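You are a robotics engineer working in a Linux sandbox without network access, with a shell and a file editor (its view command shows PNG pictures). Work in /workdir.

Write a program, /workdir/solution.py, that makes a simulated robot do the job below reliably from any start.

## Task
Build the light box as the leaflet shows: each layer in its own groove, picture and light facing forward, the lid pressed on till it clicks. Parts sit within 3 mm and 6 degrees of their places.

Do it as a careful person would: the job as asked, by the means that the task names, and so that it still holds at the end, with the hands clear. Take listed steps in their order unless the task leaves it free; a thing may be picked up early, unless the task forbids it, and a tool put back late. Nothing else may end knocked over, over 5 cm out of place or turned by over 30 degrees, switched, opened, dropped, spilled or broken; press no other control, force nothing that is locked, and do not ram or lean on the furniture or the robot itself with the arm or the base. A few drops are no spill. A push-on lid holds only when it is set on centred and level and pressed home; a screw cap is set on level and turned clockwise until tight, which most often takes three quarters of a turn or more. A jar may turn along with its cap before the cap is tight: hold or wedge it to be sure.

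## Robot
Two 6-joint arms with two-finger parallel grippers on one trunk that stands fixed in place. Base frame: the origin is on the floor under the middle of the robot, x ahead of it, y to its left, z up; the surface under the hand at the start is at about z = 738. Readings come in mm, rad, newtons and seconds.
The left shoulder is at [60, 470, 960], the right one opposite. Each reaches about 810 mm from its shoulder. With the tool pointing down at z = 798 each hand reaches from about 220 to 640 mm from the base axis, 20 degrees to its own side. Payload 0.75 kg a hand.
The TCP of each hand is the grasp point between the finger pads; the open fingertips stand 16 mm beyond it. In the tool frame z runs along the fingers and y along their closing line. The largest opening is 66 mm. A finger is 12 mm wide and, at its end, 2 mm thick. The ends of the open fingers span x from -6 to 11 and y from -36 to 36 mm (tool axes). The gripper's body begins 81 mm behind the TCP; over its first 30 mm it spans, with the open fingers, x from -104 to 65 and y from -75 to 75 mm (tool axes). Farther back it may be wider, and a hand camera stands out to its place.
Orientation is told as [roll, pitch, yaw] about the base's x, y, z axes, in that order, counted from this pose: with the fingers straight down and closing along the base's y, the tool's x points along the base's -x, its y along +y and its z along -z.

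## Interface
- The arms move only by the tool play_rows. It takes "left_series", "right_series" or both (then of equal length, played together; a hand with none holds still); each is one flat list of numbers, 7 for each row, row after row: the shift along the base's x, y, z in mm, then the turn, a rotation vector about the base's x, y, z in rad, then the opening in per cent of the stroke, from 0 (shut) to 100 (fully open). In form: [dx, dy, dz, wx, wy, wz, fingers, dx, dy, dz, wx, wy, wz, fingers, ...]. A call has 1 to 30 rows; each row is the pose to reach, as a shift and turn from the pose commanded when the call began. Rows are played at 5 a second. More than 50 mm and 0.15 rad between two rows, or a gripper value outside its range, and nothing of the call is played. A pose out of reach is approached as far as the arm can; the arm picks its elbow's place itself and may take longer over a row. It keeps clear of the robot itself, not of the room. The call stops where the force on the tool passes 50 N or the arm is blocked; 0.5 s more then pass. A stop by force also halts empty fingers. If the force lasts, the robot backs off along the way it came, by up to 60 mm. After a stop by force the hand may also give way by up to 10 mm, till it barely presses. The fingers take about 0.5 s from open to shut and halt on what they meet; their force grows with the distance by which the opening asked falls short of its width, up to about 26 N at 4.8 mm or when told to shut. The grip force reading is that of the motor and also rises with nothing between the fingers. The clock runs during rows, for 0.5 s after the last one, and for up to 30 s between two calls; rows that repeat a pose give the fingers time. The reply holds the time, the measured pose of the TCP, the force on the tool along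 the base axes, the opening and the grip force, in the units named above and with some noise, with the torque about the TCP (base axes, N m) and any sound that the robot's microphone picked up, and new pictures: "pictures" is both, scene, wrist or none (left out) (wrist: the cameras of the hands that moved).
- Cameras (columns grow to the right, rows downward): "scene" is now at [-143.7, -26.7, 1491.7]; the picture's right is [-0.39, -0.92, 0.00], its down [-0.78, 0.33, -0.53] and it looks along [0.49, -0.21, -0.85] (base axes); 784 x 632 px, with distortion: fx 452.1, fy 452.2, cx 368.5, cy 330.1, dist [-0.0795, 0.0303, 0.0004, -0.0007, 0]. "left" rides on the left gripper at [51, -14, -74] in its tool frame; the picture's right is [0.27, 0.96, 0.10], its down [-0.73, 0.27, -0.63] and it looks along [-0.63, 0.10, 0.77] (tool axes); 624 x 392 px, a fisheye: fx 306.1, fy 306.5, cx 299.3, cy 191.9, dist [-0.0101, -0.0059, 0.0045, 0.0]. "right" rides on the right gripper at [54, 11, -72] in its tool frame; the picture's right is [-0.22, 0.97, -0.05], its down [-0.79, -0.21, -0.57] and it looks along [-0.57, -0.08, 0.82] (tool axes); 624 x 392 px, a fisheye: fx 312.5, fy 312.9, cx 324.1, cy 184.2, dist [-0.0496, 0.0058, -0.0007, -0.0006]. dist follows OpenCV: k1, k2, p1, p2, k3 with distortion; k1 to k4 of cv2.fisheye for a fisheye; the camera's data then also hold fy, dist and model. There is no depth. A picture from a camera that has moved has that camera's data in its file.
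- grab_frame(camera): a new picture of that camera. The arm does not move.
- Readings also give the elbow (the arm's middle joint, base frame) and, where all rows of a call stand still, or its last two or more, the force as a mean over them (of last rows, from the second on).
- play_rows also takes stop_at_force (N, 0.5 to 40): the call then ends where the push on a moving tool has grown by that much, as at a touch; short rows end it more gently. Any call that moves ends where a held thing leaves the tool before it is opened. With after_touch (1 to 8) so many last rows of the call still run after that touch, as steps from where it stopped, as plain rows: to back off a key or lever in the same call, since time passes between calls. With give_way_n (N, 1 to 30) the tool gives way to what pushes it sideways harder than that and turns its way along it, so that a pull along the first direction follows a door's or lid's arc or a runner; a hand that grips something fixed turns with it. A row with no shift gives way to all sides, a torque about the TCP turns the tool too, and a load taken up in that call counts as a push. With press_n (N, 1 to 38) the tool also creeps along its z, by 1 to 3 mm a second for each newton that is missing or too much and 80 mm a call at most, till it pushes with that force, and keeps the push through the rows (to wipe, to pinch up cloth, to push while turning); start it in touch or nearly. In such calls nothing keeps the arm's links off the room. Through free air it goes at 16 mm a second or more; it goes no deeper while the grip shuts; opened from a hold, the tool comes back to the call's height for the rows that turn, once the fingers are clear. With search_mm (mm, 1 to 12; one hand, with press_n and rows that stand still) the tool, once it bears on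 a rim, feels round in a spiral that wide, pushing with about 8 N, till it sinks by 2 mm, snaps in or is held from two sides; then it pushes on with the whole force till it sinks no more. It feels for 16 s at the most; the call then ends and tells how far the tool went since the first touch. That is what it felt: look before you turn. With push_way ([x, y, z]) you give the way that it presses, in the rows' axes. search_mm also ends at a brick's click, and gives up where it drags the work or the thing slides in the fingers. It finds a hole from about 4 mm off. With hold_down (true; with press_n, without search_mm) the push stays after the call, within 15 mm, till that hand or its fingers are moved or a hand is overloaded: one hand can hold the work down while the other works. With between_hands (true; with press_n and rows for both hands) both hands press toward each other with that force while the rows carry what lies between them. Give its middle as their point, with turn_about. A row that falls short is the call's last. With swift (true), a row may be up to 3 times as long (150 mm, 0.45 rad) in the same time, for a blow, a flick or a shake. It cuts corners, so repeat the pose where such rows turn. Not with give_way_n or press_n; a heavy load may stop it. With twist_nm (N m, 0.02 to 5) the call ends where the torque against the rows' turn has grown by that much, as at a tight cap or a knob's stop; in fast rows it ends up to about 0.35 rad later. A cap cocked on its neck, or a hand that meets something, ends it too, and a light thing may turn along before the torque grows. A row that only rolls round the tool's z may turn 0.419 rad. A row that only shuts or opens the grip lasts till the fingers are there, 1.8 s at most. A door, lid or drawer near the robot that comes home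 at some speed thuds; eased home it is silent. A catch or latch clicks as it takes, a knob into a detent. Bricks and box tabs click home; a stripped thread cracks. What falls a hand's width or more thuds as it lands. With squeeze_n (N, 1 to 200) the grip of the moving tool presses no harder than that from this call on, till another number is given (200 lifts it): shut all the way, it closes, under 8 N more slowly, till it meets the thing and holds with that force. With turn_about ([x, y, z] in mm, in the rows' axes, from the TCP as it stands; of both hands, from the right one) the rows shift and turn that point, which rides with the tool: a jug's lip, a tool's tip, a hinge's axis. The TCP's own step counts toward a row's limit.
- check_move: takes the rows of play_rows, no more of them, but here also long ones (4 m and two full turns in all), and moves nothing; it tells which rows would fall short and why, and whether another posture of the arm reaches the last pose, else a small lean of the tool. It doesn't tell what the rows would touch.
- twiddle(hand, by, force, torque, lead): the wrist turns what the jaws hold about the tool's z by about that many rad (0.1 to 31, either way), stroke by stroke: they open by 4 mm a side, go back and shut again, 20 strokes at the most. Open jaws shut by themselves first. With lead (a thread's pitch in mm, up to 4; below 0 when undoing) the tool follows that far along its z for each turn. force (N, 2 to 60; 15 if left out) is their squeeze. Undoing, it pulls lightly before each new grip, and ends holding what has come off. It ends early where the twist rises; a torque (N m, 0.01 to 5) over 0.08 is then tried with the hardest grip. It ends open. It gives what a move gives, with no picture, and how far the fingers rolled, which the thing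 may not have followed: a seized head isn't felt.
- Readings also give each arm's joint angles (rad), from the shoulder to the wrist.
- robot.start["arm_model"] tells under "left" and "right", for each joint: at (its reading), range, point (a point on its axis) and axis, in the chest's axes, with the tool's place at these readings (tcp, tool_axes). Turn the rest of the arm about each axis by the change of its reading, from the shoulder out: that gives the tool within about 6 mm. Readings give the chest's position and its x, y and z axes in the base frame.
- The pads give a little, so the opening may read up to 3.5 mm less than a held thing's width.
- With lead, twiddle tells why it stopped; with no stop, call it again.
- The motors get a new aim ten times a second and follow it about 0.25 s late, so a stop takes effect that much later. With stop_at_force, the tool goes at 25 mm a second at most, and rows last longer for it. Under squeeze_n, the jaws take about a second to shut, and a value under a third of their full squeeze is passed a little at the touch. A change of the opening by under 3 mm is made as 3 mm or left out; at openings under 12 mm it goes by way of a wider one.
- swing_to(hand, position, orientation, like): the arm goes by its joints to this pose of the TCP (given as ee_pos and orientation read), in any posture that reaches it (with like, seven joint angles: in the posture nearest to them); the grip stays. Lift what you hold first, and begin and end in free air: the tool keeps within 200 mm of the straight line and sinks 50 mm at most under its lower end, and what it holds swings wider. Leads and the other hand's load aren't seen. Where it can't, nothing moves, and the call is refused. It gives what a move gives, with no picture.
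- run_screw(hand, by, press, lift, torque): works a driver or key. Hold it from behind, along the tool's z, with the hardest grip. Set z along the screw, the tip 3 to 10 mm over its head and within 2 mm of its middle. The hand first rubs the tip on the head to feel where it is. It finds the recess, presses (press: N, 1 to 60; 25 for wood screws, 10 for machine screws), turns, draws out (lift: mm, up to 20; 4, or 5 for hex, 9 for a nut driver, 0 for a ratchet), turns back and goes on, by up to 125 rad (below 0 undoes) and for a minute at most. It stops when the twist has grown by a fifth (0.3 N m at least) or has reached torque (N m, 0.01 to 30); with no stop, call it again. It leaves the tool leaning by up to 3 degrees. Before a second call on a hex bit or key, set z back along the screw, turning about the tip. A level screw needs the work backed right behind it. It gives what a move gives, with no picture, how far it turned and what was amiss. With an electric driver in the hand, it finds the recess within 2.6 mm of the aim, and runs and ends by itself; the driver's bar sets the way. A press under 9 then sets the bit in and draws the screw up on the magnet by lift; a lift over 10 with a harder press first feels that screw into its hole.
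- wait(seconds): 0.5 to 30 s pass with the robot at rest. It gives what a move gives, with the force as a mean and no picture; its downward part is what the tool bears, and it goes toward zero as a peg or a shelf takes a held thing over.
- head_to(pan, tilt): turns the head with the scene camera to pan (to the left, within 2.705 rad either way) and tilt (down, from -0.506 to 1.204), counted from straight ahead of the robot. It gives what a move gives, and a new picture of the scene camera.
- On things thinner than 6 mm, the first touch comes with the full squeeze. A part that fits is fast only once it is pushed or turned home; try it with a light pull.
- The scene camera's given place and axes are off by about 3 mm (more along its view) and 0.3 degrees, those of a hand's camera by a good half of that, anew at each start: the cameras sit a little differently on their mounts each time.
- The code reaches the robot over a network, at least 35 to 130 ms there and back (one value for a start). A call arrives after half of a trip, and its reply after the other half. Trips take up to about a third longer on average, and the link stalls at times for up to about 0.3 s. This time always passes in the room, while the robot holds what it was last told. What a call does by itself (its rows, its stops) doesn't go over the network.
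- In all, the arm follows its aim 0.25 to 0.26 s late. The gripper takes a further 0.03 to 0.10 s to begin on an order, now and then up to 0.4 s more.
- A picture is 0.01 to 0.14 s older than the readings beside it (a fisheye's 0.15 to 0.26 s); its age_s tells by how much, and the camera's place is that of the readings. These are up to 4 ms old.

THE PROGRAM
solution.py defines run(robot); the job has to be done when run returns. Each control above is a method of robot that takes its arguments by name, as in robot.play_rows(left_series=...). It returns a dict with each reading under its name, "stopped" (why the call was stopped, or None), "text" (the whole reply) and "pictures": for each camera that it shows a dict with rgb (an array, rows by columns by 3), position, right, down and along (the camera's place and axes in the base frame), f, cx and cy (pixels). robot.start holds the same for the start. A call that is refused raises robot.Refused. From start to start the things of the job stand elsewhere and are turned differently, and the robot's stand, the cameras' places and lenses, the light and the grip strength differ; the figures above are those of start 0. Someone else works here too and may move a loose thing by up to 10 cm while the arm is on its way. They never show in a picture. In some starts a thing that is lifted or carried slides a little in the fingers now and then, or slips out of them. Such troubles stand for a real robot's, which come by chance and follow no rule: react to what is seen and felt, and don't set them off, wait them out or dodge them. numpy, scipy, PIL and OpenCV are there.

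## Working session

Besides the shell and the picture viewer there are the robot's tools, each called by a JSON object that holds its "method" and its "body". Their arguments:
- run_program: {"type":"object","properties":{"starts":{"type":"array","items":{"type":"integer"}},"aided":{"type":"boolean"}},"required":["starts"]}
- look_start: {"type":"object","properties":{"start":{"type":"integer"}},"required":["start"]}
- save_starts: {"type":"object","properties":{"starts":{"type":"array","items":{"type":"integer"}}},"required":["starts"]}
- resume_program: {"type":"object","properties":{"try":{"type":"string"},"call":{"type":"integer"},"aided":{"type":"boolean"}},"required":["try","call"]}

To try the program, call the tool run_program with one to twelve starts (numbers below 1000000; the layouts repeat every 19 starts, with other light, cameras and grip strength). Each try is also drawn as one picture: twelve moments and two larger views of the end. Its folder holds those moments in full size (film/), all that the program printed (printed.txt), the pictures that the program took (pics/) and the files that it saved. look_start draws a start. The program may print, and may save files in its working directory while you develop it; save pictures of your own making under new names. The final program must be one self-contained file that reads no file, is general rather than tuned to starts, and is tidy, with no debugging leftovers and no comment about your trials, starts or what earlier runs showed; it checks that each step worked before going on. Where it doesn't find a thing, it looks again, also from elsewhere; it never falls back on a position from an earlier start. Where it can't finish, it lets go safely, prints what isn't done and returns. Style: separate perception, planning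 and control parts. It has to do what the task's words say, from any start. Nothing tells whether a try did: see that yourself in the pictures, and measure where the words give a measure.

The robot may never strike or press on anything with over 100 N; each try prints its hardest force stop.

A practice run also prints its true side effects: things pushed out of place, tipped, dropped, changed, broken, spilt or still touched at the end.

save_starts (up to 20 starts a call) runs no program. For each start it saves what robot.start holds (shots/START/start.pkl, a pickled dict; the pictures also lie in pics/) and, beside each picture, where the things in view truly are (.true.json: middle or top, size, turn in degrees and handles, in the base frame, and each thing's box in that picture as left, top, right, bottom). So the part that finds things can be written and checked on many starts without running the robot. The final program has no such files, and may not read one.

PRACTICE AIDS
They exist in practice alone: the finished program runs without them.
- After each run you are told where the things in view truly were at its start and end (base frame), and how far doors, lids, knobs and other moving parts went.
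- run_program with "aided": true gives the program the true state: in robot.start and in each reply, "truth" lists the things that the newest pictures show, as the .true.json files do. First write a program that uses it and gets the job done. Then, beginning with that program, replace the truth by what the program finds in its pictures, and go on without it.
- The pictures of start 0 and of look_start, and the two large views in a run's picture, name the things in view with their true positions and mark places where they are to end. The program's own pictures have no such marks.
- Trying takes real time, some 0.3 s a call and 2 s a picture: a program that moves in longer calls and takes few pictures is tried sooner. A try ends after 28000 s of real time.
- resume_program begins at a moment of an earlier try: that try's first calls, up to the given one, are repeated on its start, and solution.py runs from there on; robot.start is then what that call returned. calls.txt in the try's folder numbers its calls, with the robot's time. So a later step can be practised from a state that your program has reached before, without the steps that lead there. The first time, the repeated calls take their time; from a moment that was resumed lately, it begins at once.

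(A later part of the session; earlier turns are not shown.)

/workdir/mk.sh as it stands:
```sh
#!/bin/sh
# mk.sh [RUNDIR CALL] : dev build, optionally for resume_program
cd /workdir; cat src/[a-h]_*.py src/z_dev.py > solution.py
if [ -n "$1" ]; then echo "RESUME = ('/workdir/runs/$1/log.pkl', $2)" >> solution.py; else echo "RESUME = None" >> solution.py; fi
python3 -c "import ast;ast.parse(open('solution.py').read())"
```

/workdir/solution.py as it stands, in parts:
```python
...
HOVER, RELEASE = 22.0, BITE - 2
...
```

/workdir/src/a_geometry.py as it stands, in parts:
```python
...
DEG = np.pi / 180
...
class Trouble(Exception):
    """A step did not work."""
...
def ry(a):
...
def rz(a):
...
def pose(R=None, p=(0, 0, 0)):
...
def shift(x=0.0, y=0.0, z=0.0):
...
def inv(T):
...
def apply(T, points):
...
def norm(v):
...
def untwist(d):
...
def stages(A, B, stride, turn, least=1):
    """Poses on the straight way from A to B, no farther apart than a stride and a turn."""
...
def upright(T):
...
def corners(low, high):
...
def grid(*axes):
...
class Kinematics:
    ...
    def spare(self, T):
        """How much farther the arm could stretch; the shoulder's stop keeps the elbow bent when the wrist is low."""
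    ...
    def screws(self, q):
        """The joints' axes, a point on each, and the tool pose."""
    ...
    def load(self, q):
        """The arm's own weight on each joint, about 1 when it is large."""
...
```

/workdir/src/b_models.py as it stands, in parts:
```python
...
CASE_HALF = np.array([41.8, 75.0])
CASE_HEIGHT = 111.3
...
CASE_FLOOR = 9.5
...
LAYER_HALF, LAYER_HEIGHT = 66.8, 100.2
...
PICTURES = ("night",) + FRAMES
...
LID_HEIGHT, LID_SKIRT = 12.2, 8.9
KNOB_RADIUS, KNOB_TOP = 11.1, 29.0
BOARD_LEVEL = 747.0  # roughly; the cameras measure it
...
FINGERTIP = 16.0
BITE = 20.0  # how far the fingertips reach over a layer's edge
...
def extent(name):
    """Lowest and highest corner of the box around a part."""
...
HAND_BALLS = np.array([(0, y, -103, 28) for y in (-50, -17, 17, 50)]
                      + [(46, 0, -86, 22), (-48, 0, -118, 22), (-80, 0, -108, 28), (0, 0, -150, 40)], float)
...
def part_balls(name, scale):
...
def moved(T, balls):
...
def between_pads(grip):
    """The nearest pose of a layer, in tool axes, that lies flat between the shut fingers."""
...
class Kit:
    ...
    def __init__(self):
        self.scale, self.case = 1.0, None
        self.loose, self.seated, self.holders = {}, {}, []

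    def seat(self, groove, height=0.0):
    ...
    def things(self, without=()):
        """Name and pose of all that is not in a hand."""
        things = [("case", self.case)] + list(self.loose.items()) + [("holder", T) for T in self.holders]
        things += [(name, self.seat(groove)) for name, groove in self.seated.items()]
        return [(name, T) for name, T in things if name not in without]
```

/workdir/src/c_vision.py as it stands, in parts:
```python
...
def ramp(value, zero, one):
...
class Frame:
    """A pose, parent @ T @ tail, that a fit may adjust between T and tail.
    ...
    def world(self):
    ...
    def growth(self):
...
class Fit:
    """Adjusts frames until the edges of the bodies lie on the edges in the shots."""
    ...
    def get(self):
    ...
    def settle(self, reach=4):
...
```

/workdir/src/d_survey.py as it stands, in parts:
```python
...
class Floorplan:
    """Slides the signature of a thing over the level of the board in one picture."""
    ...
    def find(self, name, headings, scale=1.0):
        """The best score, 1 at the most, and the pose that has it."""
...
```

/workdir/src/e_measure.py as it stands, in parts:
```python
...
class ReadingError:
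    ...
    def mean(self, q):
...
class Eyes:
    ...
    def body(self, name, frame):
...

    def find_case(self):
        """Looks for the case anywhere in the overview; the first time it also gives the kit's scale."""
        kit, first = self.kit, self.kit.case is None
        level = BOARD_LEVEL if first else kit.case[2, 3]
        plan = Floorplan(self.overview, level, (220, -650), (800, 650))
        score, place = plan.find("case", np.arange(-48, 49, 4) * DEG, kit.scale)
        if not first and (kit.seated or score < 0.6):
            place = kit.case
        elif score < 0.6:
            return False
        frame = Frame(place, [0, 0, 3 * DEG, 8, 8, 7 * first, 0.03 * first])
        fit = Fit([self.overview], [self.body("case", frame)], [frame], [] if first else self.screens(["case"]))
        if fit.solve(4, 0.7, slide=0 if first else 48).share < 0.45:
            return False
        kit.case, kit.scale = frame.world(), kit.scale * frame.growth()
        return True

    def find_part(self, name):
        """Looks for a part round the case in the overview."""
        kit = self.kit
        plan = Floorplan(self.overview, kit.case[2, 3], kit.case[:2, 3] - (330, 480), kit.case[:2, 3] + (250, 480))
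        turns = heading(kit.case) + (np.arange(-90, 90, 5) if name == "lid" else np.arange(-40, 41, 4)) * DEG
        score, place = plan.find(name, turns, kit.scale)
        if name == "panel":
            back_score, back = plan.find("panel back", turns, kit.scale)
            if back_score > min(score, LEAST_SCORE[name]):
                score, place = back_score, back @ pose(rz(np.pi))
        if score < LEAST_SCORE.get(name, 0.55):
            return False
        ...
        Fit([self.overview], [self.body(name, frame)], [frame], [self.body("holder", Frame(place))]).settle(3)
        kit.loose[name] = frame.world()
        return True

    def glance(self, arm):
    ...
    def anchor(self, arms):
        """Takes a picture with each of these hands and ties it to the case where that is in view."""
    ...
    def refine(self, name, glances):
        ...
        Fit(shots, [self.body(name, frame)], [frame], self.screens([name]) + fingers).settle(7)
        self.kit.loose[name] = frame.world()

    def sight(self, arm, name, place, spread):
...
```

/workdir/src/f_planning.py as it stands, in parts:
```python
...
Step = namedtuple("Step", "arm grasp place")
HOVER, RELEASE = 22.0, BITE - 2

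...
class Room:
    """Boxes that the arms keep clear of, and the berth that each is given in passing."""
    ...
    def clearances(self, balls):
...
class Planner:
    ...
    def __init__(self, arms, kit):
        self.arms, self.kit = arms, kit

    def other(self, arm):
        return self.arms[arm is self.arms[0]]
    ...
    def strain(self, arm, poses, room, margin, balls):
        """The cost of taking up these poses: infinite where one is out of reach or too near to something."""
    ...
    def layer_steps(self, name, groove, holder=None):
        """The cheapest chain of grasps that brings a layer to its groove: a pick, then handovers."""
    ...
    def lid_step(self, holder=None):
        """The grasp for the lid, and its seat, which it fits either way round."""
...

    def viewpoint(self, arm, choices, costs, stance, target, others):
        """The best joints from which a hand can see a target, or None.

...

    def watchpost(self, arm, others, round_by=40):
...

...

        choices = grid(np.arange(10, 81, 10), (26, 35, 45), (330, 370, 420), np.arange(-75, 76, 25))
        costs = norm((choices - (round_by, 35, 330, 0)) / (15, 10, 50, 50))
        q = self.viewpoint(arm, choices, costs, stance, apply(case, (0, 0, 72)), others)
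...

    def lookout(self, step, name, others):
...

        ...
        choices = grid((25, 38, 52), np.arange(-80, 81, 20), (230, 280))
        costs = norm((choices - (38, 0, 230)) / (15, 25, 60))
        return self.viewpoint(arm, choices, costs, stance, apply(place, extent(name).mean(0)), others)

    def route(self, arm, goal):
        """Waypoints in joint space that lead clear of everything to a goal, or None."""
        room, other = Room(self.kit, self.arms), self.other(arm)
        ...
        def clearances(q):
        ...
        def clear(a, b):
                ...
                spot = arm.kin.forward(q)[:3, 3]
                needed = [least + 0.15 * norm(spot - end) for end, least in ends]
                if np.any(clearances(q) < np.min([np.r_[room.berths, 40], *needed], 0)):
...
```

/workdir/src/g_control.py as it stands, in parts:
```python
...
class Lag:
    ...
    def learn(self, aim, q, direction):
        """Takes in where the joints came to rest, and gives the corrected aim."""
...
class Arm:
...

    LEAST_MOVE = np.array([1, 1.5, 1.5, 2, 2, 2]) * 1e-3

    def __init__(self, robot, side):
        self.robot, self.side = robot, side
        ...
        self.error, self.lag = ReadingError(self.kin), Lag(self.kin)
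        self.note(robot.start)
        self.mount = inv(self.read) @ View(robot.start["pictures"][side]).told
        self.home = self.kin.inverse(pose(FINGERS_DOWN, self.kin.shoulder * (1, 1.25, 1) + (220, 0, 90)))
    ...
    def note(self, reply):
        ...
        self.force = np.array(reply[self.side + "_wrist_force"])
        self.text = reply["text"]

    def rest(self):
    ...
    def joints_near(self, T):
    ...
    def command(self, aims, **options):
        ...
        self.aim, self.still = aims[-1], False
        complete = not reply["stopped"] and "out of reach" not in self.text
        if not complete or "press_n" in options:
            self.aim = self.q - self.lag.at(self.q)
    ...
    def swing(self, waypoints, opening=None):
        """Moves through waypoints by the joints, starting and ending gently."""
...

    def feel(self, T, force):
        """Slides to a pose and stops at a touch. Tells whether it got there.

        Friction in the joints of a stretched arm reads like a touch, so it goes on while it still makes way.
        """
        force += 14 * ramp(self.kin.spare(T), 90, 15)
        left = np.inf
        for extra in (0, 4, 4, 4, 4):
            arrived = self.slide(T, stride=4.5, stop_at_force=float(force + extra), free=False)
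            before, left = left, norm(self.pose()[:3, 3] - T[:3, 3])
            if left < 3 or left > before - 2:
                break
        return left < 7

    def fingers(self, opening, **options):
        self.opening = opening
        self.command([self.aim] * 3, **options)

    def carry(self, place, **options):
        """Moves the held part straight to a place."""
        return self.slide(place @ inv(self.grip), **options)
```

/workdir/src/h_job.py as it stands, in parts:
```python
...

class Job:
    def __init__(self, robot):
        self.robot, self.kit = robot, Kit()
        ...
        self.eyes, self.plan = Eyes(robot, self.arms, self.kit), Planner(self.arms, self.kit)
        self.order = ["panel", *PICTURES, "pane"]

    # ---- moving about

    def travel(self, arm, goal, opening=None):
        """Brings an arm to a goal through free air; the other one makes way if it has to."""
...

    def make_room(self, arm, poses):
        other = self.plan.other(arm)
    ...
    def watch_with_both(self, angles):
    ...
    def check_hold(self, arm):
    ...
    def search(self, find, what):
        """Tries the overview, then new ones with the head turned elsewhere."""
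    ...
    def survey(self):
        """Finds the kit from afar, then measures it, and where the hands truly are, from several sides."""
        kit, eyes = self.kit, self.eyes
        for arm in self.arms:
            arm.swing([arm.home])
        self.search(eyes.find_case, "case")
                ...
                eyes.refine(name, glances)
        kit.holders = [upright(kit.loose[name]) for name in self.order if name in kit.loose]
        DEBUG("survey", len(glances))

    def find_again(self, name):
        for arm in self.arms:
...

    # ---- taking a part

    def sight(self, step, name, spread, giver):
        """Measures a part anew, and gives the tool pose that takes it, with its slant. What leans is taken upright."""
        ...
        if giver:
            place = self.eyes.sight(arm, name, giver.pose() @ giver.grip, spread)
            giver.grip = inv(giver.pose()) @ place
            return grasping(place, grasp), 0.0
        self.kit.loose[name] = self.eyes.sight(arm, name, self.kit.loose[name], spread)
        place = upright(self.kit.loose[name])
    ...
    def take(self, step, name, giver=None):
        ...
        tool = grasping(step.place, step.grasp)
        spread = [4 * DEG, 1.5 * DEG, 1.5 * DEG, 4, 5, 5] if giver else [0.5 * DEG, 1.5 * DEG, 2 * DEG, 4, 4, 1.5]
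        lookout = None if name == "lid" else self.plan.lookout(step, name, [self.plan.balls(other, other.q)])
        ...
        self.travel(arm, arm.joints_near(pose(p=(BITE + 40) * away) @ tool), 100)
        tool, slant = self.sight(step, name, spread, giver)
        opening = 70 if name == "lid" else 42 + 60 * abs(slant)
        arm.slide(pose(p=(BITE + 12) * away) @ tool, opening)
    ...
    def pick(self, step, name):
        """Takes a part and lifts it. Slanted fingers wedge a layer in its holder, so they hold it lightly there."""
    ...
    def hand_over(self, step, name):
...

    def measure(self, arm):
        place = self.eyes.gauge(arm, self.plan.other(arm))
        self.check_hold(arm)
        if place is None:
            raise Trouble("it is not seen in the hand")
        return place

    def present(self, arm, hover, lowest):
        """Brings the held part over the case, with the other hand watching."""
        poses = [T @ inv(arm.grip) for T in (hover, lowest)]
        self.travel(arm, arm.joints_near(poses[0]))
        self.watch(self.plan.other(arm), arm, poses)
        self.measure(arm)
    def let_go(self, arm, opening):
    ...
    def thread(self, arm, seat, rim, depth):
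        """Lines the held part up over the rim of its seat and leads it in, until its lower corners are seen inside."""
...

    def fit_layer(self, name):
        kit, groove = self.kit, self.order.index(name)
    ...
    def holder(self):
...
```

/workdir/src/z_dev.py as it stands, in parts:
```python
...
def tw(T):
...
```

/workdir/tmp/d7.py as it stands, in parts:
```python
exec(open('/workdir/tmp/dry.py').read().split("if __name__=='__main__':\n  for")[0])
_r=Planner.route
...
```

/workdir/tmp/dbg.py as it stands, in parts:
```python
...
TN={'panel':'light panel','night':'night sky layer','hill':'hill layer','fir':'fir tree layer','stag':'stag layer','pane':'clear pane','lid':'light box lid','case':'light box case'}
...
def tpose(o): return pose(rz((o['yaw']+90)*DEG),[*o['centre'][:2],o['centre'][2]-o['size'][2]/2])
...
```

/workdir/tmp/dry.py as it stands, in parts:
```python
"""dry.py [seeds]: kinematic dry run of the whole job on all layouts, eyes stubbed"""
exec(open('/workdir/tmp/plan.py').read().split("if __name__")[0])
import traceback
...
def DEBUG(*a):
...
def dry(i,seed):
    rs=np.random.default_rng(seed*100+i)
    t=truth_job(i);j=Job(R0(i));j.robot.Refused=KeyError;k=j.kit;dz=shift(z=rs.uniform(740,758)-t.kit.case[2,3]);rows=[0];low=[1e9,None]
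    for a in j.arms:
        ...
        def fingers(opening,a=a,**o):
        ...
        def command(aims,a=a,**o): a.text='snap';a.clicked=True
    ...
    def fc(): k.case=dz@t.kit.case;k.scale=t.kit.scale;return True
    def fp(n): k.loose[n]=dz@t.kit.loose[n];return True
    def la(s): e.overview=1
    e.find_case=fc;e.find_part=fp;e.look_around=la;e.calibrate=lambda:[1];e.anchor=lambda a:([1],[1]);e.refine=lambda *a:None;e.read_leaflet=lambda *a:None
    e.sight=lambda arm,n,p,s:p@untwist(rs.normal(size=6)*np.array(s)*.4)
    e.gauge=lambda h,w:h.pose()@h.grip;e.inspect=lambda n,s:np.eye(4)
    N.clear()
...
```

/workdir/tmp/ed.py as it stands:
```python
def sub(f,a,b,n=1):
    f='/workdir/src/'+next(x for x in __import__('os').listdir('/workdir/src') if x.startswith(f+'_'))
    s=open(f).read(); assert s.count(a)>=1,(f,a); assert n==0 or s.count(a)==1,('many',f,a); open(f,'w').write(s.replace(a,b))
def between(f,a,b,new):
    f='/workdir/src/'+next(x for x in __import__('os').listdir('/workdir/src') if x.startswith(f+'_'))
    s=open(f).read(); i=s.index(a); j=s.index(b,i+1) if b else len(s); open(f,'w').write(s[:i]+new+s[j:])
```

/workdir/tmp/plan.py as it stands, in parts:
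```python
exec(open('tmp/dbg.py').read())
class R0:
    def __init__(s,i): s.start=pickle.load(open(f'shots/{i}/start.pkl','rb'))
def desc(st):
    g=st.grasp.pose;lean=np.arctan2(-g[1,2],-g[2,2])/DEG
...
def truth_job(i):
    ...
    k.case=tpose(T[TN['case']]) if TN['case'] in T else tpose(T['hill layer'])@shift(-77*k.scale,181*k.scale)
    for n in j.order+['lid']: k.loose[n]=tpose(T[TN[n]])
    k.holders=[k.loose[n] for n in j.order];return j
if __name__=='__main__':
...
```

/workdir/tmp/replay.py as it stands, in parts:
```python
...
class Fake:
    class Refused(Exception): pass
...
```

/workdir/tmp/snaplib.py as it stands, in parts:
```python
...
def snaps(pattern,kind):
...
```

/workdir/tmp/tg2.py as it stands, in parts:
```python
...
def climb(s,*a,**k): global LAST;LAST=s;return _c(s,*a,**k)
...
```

```bash
cd /workdir && export OMP_NUM_THREADS=1 OPENBLAS_NUM_THREADS=1; python3 - <<'E'
exec(open('/workdir/tmp/ed.py').read())
between('e',"    def sight(self",None,'''    def sight(self, arm, name, place, spread, least):
        """Measures a part from the hand that is about to take it; the `least` share of its edges has to be seen."""
        (glance,), seen = self.anchor([arm])
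        middle = shift(z=0.75 * extent(name)[1, 2] * self.kit.scale)
        frame = Frame(place @ middle, spread, tail=inv(middle))
        fit = Fit([glance.shot], [self.body(name, frame)], [frame, glance.hand], self.screens([name], [glance]))
        match = fit.solve(24, 0.7)
        if match.share < least or match.count < 20:
            raise Trouble("it is not where it was")
        if not seen:
            self.learn(glance, [glance], name, frame.world())
        return arm.pose() @ inv(glance.hand.world()) @ frame.world()

    def find_in_hand(self, holder, hand, shot, screens):
        """The grip that suits a shot best, or None. It looks farther afield for a part that may have slid."""
        lid, best = holder.held == "lid", (0.42, None)
        spread = [3 * DEG] * 3 + [4, 2, 4] if lid else [0.8 * DEG, 5 * DEG, 0.8 * DEG, 4, 1, 4]
        grip = holder.grip if lid else between_pads(holder.grip)
        slides = np.random.default_rng(0).normal(size=(12, 6)) * (0, 12 * DEG, 0, 10, 0, 8)
        for tries, slide in [(4, np.zeros(6))] + [(1, slide) for slide in slides]:
            frame, hand.x = Frame(untwist(slide), spread, hand, grip), 0 * hand.x
            share = Fit([shot], [self.body(holder.held, frame)], [frame, hand], screens).solve(18, 0.7, tries).share
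            if share > best[0] + 0.03:
                best = share, frame, hand.x
            if share > 0.7:
                break
        if best[1] is not None:
            hand.x = best[2]
        return best[1]

    def gauge(self, holder, watcher):
        """Measures the held part against the case, with the cameras of both hands, and corrects the grip."""
        glances, seen = self.anchor([watcher, holder])
        if not seen:
            raise Trouble("the case is not where it was")
        name, hand = holder.held, glances[1].hand
        shots, screens = [glance.shot for glance in glances], self.screens([name], glances)
        frame = self.find_in_hand(holder, hand, shots[0], screens)
        if frame is None:
            return None
        part = self.body(name, frame)
        Fit(shots, [part], [frame, hand], screens).settle(7)
        Fit(shots, [part, self.body("case", Frame(self.kit.case))], [frame] + [glance.hand for glance in glances],
            self.screens([name, "case"], glances)).climb(3).climb(2)
        holder.grip = inv(holder.pose()) @ frame.world()
        return frame.world()

    def inspect(self, name, seat):
        """How high a part that was let go stands over its seat, or None where it isn't seen there."""
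        glances, seen = self.anchor(self.arms)
        best = 0.46, None
        for height in (0, 10, 20) if seen else ():
            frame = Frame(seat @ shift(z=height), [0.7 * DEG, 0.3 * DEG, 0.3 * DEG, 0.5, 0.7, 3])
            fit = Fit([glance.shot for glance in seen], [self.body(name, frame)], [frame], self.screens([name], glances))
            share = fit.solve(5, 0.6, 2).share - 0.006 * height
            if share > best[0]:
                best = share, (inv(seat) @ frame.world())[2, 3]
        return best[1]


''')
E
cat > tmp/tg3.py <<'E'
exec(open('/workdir/tmp/snaplib.py').read())
_s=Fit.solve;SH=[]
def solve(s,*a,**k):
    M=_s(s,*a,**k)
    if sys._getframe(1).f_code.co_name=='find_in_hand': SH.append(M.share*100)
    return M
Fit.solve=solve
R={};rs=np.random.default_rng(0);bad=[];PREV=None;n=0
for rn,st,make,T in snaps(sys.argv[1],'gauge'):
    j,(h,w)=make();SH.clear();P=j.eyes.gauge(h,w);first=PREV!=(rn,h.held);PREV=rn,h.held
    if P is None: print('FAIL',rn,st['end'],h.held,SH);continue
    d=tw(inv(st['result'])@P)
    if norm(d[3:])>2.5: print('DIFF',rn,st['end'],h.held,d,np.round(SH))
    R.setdefault(h.held,[]).append(max(SH))
    if first:
        j,(h,w)=make();d=rs.uniform(-1,1,6)*(0,18*DEG,0,20,0,12);h.grip=untwist(d)@h.grip;SH.clear();Q=j.eyes.gauge(h,w);n+=1
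        if Q is None or norm((Q-P)[:3,3])>2.5: bad.append(f"{h.held}:{d[1]/DEG:.0f},{d[3]:.0f},{d[5]:.0f}->{'None' if Q is None else 'e%.0f'%norm((Q-P)[:3,3])}/{max(SH):.0f}")
for k,v in R.items(): v=np.sort(v).round().astype(int);print(k,len(v),v[:5],np.median(v))
print(n,*bad)
E
(python3 tmp/tg3.py '014_start2[0-6]' > tmp/o1 2>&1 & python3 tmp/tg3.py '014_start[37]*' > tmp/o2 2>&1; wait); cat tmp/o1 tmp/o2
```

```text
panel 13 [91 91 91 93 94] 95.0
night 12 [70 84 90 92 93] 93.0
hill 13 [86 89 90 90 92] 92.0
fir 12 [85 86 87 87 89] 91.5
stag 12 [75 84 84 86 87] 89.5
pane 12 [81 82 85 86 87] 88.0
lid 12 [64 64 70 70 71] 73.0
28 panel:8,17,5->e11/79 lid:17,-8,9->e10/60
panel 15 [88 90 91 91 91] 95.0
night 19 [77 80 82 83 83] 91.0
hill 15 [81 85 88 89 90] 92.0
fir 18 [87 89 89 89 90] 92.0
stag 15 [87 88 88 90 90] 91.0
pane 16 [81 82 84 86 87] 88.5
lid 16 [54 55 63 64 67] 70.0
35 pane:0,-17,-10->e5/80 pane:3,-12,-7->e5/92 lid:4,-17,6->e5/69
```

```bash
cd /workdir && python3 - <<'E'
exec(open('/workdir/tmp/ed.py').read())
# ---- control
sub('g','''    LEAST_MOVE = np.array([1, 1.5, 1.5, 2, 2, 2]) * 1e-3
''','''    LEAST_MOVE = np.array([1, 1.5, 1.5, 2, 2, 2]) * 1e-3
    GIVE = np.array([5, 4, 2.5, 11, 10, 0]) * 1e-6  # rad for each N mm on a joint
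''')
sub('g','''        self.note(robot.start)
''','''        self.clicked = False
        self.note(robot.start)
''')
sub('g','''        self.text = reply["text"]
''','''        self.clicked |= any(sound in str(reply.get("heard")) for sound in ("snap", "click"))
''')
sub('g','''"out of reach" not in self.text
        if not complete or "press_n" in options:''','''"out of reach" not in reply["text"]
        if not complete:''')
between('g',"    def feel(self","    def fingers(self",'''    def feel(self, T, force):
        """Slides to a pose and stops at a touch. Tells whether it got there.

        Friction in the joints reads like a touch, so after a stop it sets off again for as long as it makes way.
        """
        force += 14 * ramp(self.kin.spare(T), 85, 10)
        left = np.inf
        for attempt in range(6):
            if attempt:
                self.slide(stages(self.pose(), T, 4, 1)[0], free=False)
            self.slide(T, stride=4.5, stop_at_force=float(force + 4 * bool(attempt)), free=False)
            before, left = left, norm(self.pose()[:3, 3] - T[:3, 3])
            if left < 3 or left > before - 2:
                break
        return left < 7

    def press(self, forces, most):
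        """Presses straight down, harder and harder, till a click is heard or the `most` force is felt."""
        start = self.aim
        axes, points, T = self.kin.screws(self.q)
        give = -self.GIVE * np.cross(axes, T[:3, 3] - points)[:, 2]
        for force in forces:
            if self.clicked or self.force[2] > most:
                break
            if not self.command(list(np.linspace(self.aim, start + force * give, 4)[[1, 2, 3, 3, 3]])):
                return
            DEBUG("pressed", force, self.force, self.read[:3, 3], self.width)
        self.command(list(np.linspace(self.aim, start, 4)[1:]))

''')
# ---- planning
sub('f',"HOVER, RELEASE = 22.0,","HOVER, RELEASE = 26.0,")
sub('f','''        self.arms, self.kit = arms, kit
''','''        self.arms, self.kit = arms, kit
        self.aside = 0  # degrees by which the viewpoints are moved, so that a new attempt looks from elsewhere
''')
sub('f',"(round_by, 35, 330, 0)","(round_by + self.aside, 35, 330, 0)")
sub('f',"(choices - (38, 0, 230))","(choices - (38 + self.aside, 0, 230))")
sub('f','''    def viewpoint(self''','''    def resting_place(self, arm):
        """A free spot on the board where the held part can be laid down, or None."""
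        kit, room = self.kit, Room(self.kit, self.arms)
        box = corners(*extent(arm.held)) * kit.scale
        leans = [0] if arm.held == "lid" else [65, -65, 115, -115, 45, -45, 135, -135]
        spots = grid(leans, (-135, -80, 0, 80), np.arange(-300, 301, 50), np.arange(0, 360, 45))
        for lean, x, y, turn in spots:
            R = rz(turn * DEG) @ ry(lean * DEG)
            place = kit.case @ pose(R, (x, y, -(box @ R[2]).min()) - R @ box.mean(0) * (1, 1, 0))
            poses = [shift(z=height) @ place @ inv(arm.grip) for height in (0, 120)]
            if (room.clearances(moved(shift(z=10) @ place, part_balls(arm.held, kit.scale))).min() > 0
                    and self.strain(arm, poses, room, 5, HAND_BALLS) < 1):
                return place
        return None

    def viewpoint(self''')
# ---- perception
between('e',"    def find_case(self","    def find_part(self",'''    def find_case(self):
        """Looks for the case in the overview, at its last place and anywhere; the first time it also gives the scale."""
        kit, first = self.kit, self.kit.case is None
        plan = Floorplan(self.overview, BOARD_LEVEL if first else kit.case[2, 3], (220, -650), (800, 650))
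        score, found = plan.find("case", np.arange(-48, 49, 4) * DEG, kit.scale)
        best = 0.45, None
        for place in [found] * (score > 0.6) if first else [kit.case, found]:
            frame = Frame(place, [0, 0, 3 * DEG, 8, 8, 7, 0.03] if first else [0, 0, 5 * DEG, 25, 25, 0])
            fit = Fit([self.overview], [self.body("case", frame)], [frame], [] if first else self.screens(["case"]))
            match = fit.solve(4, 0.7, slide=0 if first else 48)
            if match.share > best[0] and match.count > 30:
                best = match.share, frame
        if best[1] is not None:
            kit.case, kit.scale = best[1].world(), kit.scale * best[1].growth()
        return best[1] is not None

''')
sub('e',"[found] * (score > 0.6)","[found] * int(score > 0.6)")
sub('e','''        kit.loose[name] = frame.world()
        return True
''','''        kit.note(name, frame.world())
        return True
''')
sub('e',"        self.kit.loose[name] = frame.world()\n","        self.kit.note(name, frame.world())\n")
sub('b','''{}, {}, []
''','''{}, {}, {}

    def note(self, name, place):
        self.loose[name] = place
        if name != "lid":
            self.holders[name] = upright(place)

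    def in_case(self, place):
        return bool(np.all(np.abs((inv(self.case) @ place)[:2, 3]) < CASE_HALF * self.scale))
''')
sub('b',"for T in self.holders]","for T in self.holders.values()]")
# ---- job
sub('h','''        kit.holders = [upright(kit.loose[name]) for name in self.order if name in kit.loose]
''','')
sub('h','''        kit, eyes = self.kit, self.eyes
        for arm in self.arms:
            arm.swing''','''        eyes = self.eyes
        for arm in self.arms:
            arm.swing''')
sub('h','''    def make_room(self''','''    def park(self):
        """Raises the hands and what they hold clear of the work, and moves them aside."""
        for arm in self.arms:
            balls = self.plan.balls(arm, arm.q)
            lacking = self.kit.case[2, 3] + CASE_HEIGHT + 30 - (balls[:, 2] - balls[:, 3]).min()
            if lacking > 0:
                arm.slide(shift(z=lacking) @ arm.pose(), free=False)
        for arm in sorted(self.arms, key=lambda arm: bool(arm.held)):
            self.travel(arm, arm.home, None if arm.held else 100)

    def make_room(self''')
between('h',"    def find_again(self","    # ---- taking a part",'''    def look_anew(self):
        """Clears the view, and finds the case and the loose parts again."""
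        self.park()
        self.eyes.overview = None
        self.search(self.eyes.find_case, "case")
        for name in self.kit.loose:
            self.eyes.find_part(name)

''')
sub('h',"def sight(self, step, name, spread, giver):","def sight(self, step, name, giver, spread, least):")
sub('h',"giver.pose() @ giver.grip, spread)","giver.pose() @ giver.grip, spread, least)")
sub('h',"self.kit.loose[name], spread)","self.kit.loose[name], spread, least)")
between('h',"        spread = [4 * DEG, 1.5","        opening = 70",'''        rough = IN_HAND if giver else ON_BOARD
        lookout = None if name == "lid" else self.plan.lookout(step, name, [self.plan.balls(other, other.q)])
        if lookout is not None:
            self.travel(arm, lookout, 100)
            tool, _ = self.sight(step, name, giver, *rough)
        self.travel(arm, arm.joints_near(pose(p=(BITE + 40) * away) @ tool), 100)
        tool, slant = self.sight(step, name, giver, *(rough if lookout is None else JUST_SEEN))
''')
sub('h',"tool, slant = self.sight(step, name, spread, giver)","tool, slant = self.sight(step, name, giver, *JUST_SEEN)")
sub('h','''class Job:
''','''# How well a part's pose is known before a look, and the share of its edges that the look has to show.
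ON_BOARD = [0.5 * DEG, 1.5 * DEG, 2 * DEG, 4, 4, 1.5], 0.6
IN_HAND = [4 * DEG, 1.5 * DEG, 1.5 * DEG, 4, 5, 5], 0.45
JUST_SEEN = [0.3 * DEG, 0.7 * DEG, 0.7 * DEG, 2, 1, 1], 0.33


class Job:
''')
between('h',"    def measure(self","    def present(self",'''    def measure(self, arm):
        """Where the held part is; it is measured once more if it has slid in the fingers."""
        for _ in range(3):
            expected, place = arm.pose() @ arm.grip, self.eyes.gauge(arm, self.plan.other(arm))
            self.check_hold(arm)
            if place is None:
                raise Trouble("it is not seen in the hand")
            if norm(place[:3, 3] - expected[:3, 3]) < 9:
                break
        return place

''')
between('h',"    def fit_layer(self",None,'''    def height_in_seat(self, name, seat, postings=(None, (60, 30), (30, 60))):
        """How far a part stands over its seat, or None where it isn't seen there. In doubt it looks from other sides."""
        heights = []
        for angles in postings:
            if angles:
                self.watch_with_both(angles)
            height = self.eyes.inspect(name, seat)
            DEBUG("seated", name, "[", None if height is None else round(height, 1), "]")
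            heights += [] if height is None else [height]
            if heights and heights[-1] < HOME:
                break
        return min(heights, default=None)

    def leave(self, arm, groove, seat, opening):
        """Lets go of a part in its seat and looks whether it is home. If it stands proud, the fingertips push it down."""
        name, grasp = arm.held, inv(arm.grip)
        self.let_go(arm, opening)
        self.kit.seated[name] = groove
        height = self.height_in_seat(name, seat)
        if height is not None and height > HOME:
            DEBUG("tamp", name)
            top = (KNOB_TOP if name == "lid" else LAYER_HEIGHT) * self.kit.scale
            tool = seat @ shift(z=top - apply(grasp, FINGERTIP * Z)[2]) @ grasp
            self.travel(arm, arm.joints_near(shift(z=50) @ tool), 0)
            arm.feel(tool, 10)
            arm.clicked = False
            arm.press(*(LID_PRESS if name == "lid" else ([6], 20)))
            self.let_go(arm, 0)
            height = self.height_in_seat(name, seat)
        if height is None or height > HOME:
            del self.kit.seated[name]
            raise Trouble("it is not seen home in its seat")

    def fit_layer(self, name, groove):
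        kit = self.kit
        steps = self.plan.layer_steps(name, groove, self.holder())
        DEBUG("plan", name, steps)
        if not self.holder():
            self.pick(steps[0], name)
        for step in steps[1:]:
            self.hand_over(step, name)
        arm, rim = steps[-1].arm, (CASE_HEIGHT - CASE_FLOOR) * kit.scale
        self.thread(arm, kit.seat(groove), rim, 16)
        fingertips = apply(inv(arm.grip), FINGERTIP * Z)[2]
        arm.feel(kit.seat(groove, rim - 1 - fingertips) @ inv(arm.grip), 12)
        DEBUG("release", tw(inv(kit.seat(groove)) @ arm.pose() @ arm.grip))
        self.leave(arm, groove, kit.seat(groove), 20)

    def fit_lid(self):
        step, seat = self.plan.lid_step(self.holder())
        DEBUG("plan", "lid", [step])
        arm = step.arm
        if not arm.held:
            self.pick(step, "lid")
        arm.clicked = False
        self.thread(arm, seat, LID_SKIRT * self.kit.scale, 7)
        arm.press(*LID_PRESS)
        if not arm.clicked and (inv(seat) @ self.measure(arm))[2, 3] > 1.5:
            raise Trouble("it does not click")
        self.leave(arm, None, seat, 75)

    # ---- the whole

    def holder(self):
        return next((arm for arm in self.arms if arm.held), None)

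    def recover(self, name, groove):
        """Finds a part again after a mishap: in a hand, on the board, or in its seat."""
        kit = self.kit
        self.look_anew()
        if self.holder():
            return

        def stands_free():
            if self.eyes.find_part(name) and kit.in_case(kit.loose[name]):
                del kit.loose[name]
            return name in kit.loose

        kit.loose.pop(name, None)
        if not stands_free():
            height = self.height_in_seat(name, kit.seat(groove), [(45, 45), (60, 30)])
            if height is not None and height < HOME:
                kit.seated[name] = groove
            else:
                self.park()
                self.search(stands_free, name)

    def fit(self, name):
        """Puts one part in its place; after a mishap it looks round anew and tries again."""
        groove = None if name == "lid" else self.order.index(name)
        for attempt, self.plan.aside in enumerate((0, 0, 14, -14, 25)):
            try:
                if attempt or name not in self.kit.loose:
                    self.recover(name, groove)
                if name in self.kit.seated:
                    return None
                return self.fit_lid() if name == "lid" else self.fit_layer(name, groove)
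            except self.mishaps as trouble:
                reason = trouble
                DEBUG("TROUBLE", name, trouble)
        raise Trouble("%s: %s" % (name, reason))

    def clear_away(self):
        """Lays down what is still held, and parks the hands."""
        self.park()
        arm = self.holder()
        place = arm and self.plan.resting_place(arm)
        if place is not None:
            self.travel(arm, arm.joints_near(shift(z=120) @ place @ inv(arm.grip)))
            arm.feel(place @ inv(arm.grip), 10)
            self.let_go(arm, 60)
            self.park()

    def build(self):
        try:
            self.survey()
            for name in self.order + ["lid"]:
                self.fit(name)
            print("The light box is built.")
        except self.mishaps as trouble:
            missing = [name for name in self.order + ["lid"] if name not in self.kit.seated]
            print("Not fitted: %s (%s)" % (", ".join(missing), trouble))
        try:
            if self.kit.case is not None:
                self.clear_away()
        except self.mishaps as trouble:
            print("The hands are not parked (%s)" % trouble)


def run(robot):
    Job(robot).build()
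''')
sub('h','''JUST_SEEN = [0.3 * DEG, 0.7 * DEG, 0.7 * DEG, 2, 1, 1], 0.33
''','''JUST_SEEN = [0.3 * DEG, 0.7 * DEG, 0.7 * DEG, 2, 1, 1], 0.33

HOME = 2.6  # a part that stands lower than this over its seat is home
LID_PRESS = range(8, 65, 7), 44
''')
sub('h','''        self.order = ["panel", *PICTURES, "pane"]
''','''        self.order = ["panel", *PICTURES, "pane"]
        self.mishaps = Trouble, robot.Refused
''')
s=open('tmp/dry.py').read()
s=s.replace("t=truth_job(i);j=Job(R0(i));j.robot.Refused=KeyError;","t=truth_job(i);j=Job(R0(i));").replace("k.loose[n]=dz@t.kit.loose[n];","k.note(n,dz@t.kit.loose[n]);").replace("lambda arm,n,p,s:","lambda arm,n,p,s,l:").replace("lambda n,s:np.eye(4)","lambda n,s:0.")
open('tmp/dry.py','w').write(s)
s=open('tmp/plan.py').read()
s=s.replace("class R0:\n","class R0:\n    class Refused(Exception): pass\n").replace("k.loose[n]=tpose(T[TN[n]])","k.note(n,tpose(T[TN[n]]))").replace("k.holders=[k.loose[n] for n in j.order];","")
open('tmp/plan.py','w').write(s)
E
export OMP_NUM_THREADS=1 OPENBLAS_NUM_THREADS=1;(python3 tmp/dry.py 0 > tmp/o1 2>&1 &  python3 tmp/dry.py 5 > tmp/o2 2>&1; wait); tail tmp/o1 tmp/o2; ./mk.sh; python3 -c "
import pickle
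L=pickle.load(open('/workdir/runs/014_start20/log.pkl','rb'));print([(i,l[2]['heard']) for i,l in enumerate(L) if 'heard' in l[2]])"
```

```text
==> tmp/o1 <==
0 7 The light box is built. ['no way left@take<hand_over<fit_layer']
0 18 The light box is built. ['no way right@watch<present<thread']
0 [405, 388, 417, 424, 400, 397, 382, 421, 409, 422, 408, 347, 372, 428, 408, 424, 424, 398, 421]

==> tmp/o2 <==
5 [406, 382, 398, 399, 392, 397, 433, 430, 408, 425, 387, 373, 366, 408, 416, 428, 424, 405, 435]
[(318, 'snap')]
```

```bash
cd /workdir && python3 - <<'E'
exec(open('/workdir/tmp/ed.py').read())
sub('f','''    def route(self, arm, goal):
        """Waypoints in joint space that lead clear of everything to a goal, or None."""''','''    def route(self, arm, goal, widening=0.15):
        """Waypoints in joint space that lead clear of everything to a goal, or None.

        Where an end of the way is near to something, the berth widens with the distance from that end.
        """''')
sub('f',"least + 0.15 *","least + widening *")
between('h',"        for _ in range(3):\n            route =","    def park(self",'''        for _ in range(3):
            route = self.plan.route(arm, goal)
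            if route is None and not other.held and goal is not arm.home:
                self.travel(other, other.home)
                route = self.plan.route(arm, goal)
            route = route or self.plan.route(arm, goal, 0.02)
            if route and (arm.swing(route, opening) or norm(arm.q - goal) < 0.1):
                return self.check_hold(arm)
            DEBUG("no way" if route is None else "stopped", arm.side)
            self.check_hold(arm)
            arm.slide(shift(z=25) @ arm.pose(), free=False)
        raise Trouble("there is no free way for the %s arm" % arm.side)

''')
E
python3 tmp/dry.py 0 7 18; ./mk.sh
```

```text
0 7 The light box is built. ['no way left@take<hand_over<fit_layer']
0 [420, 419]
```

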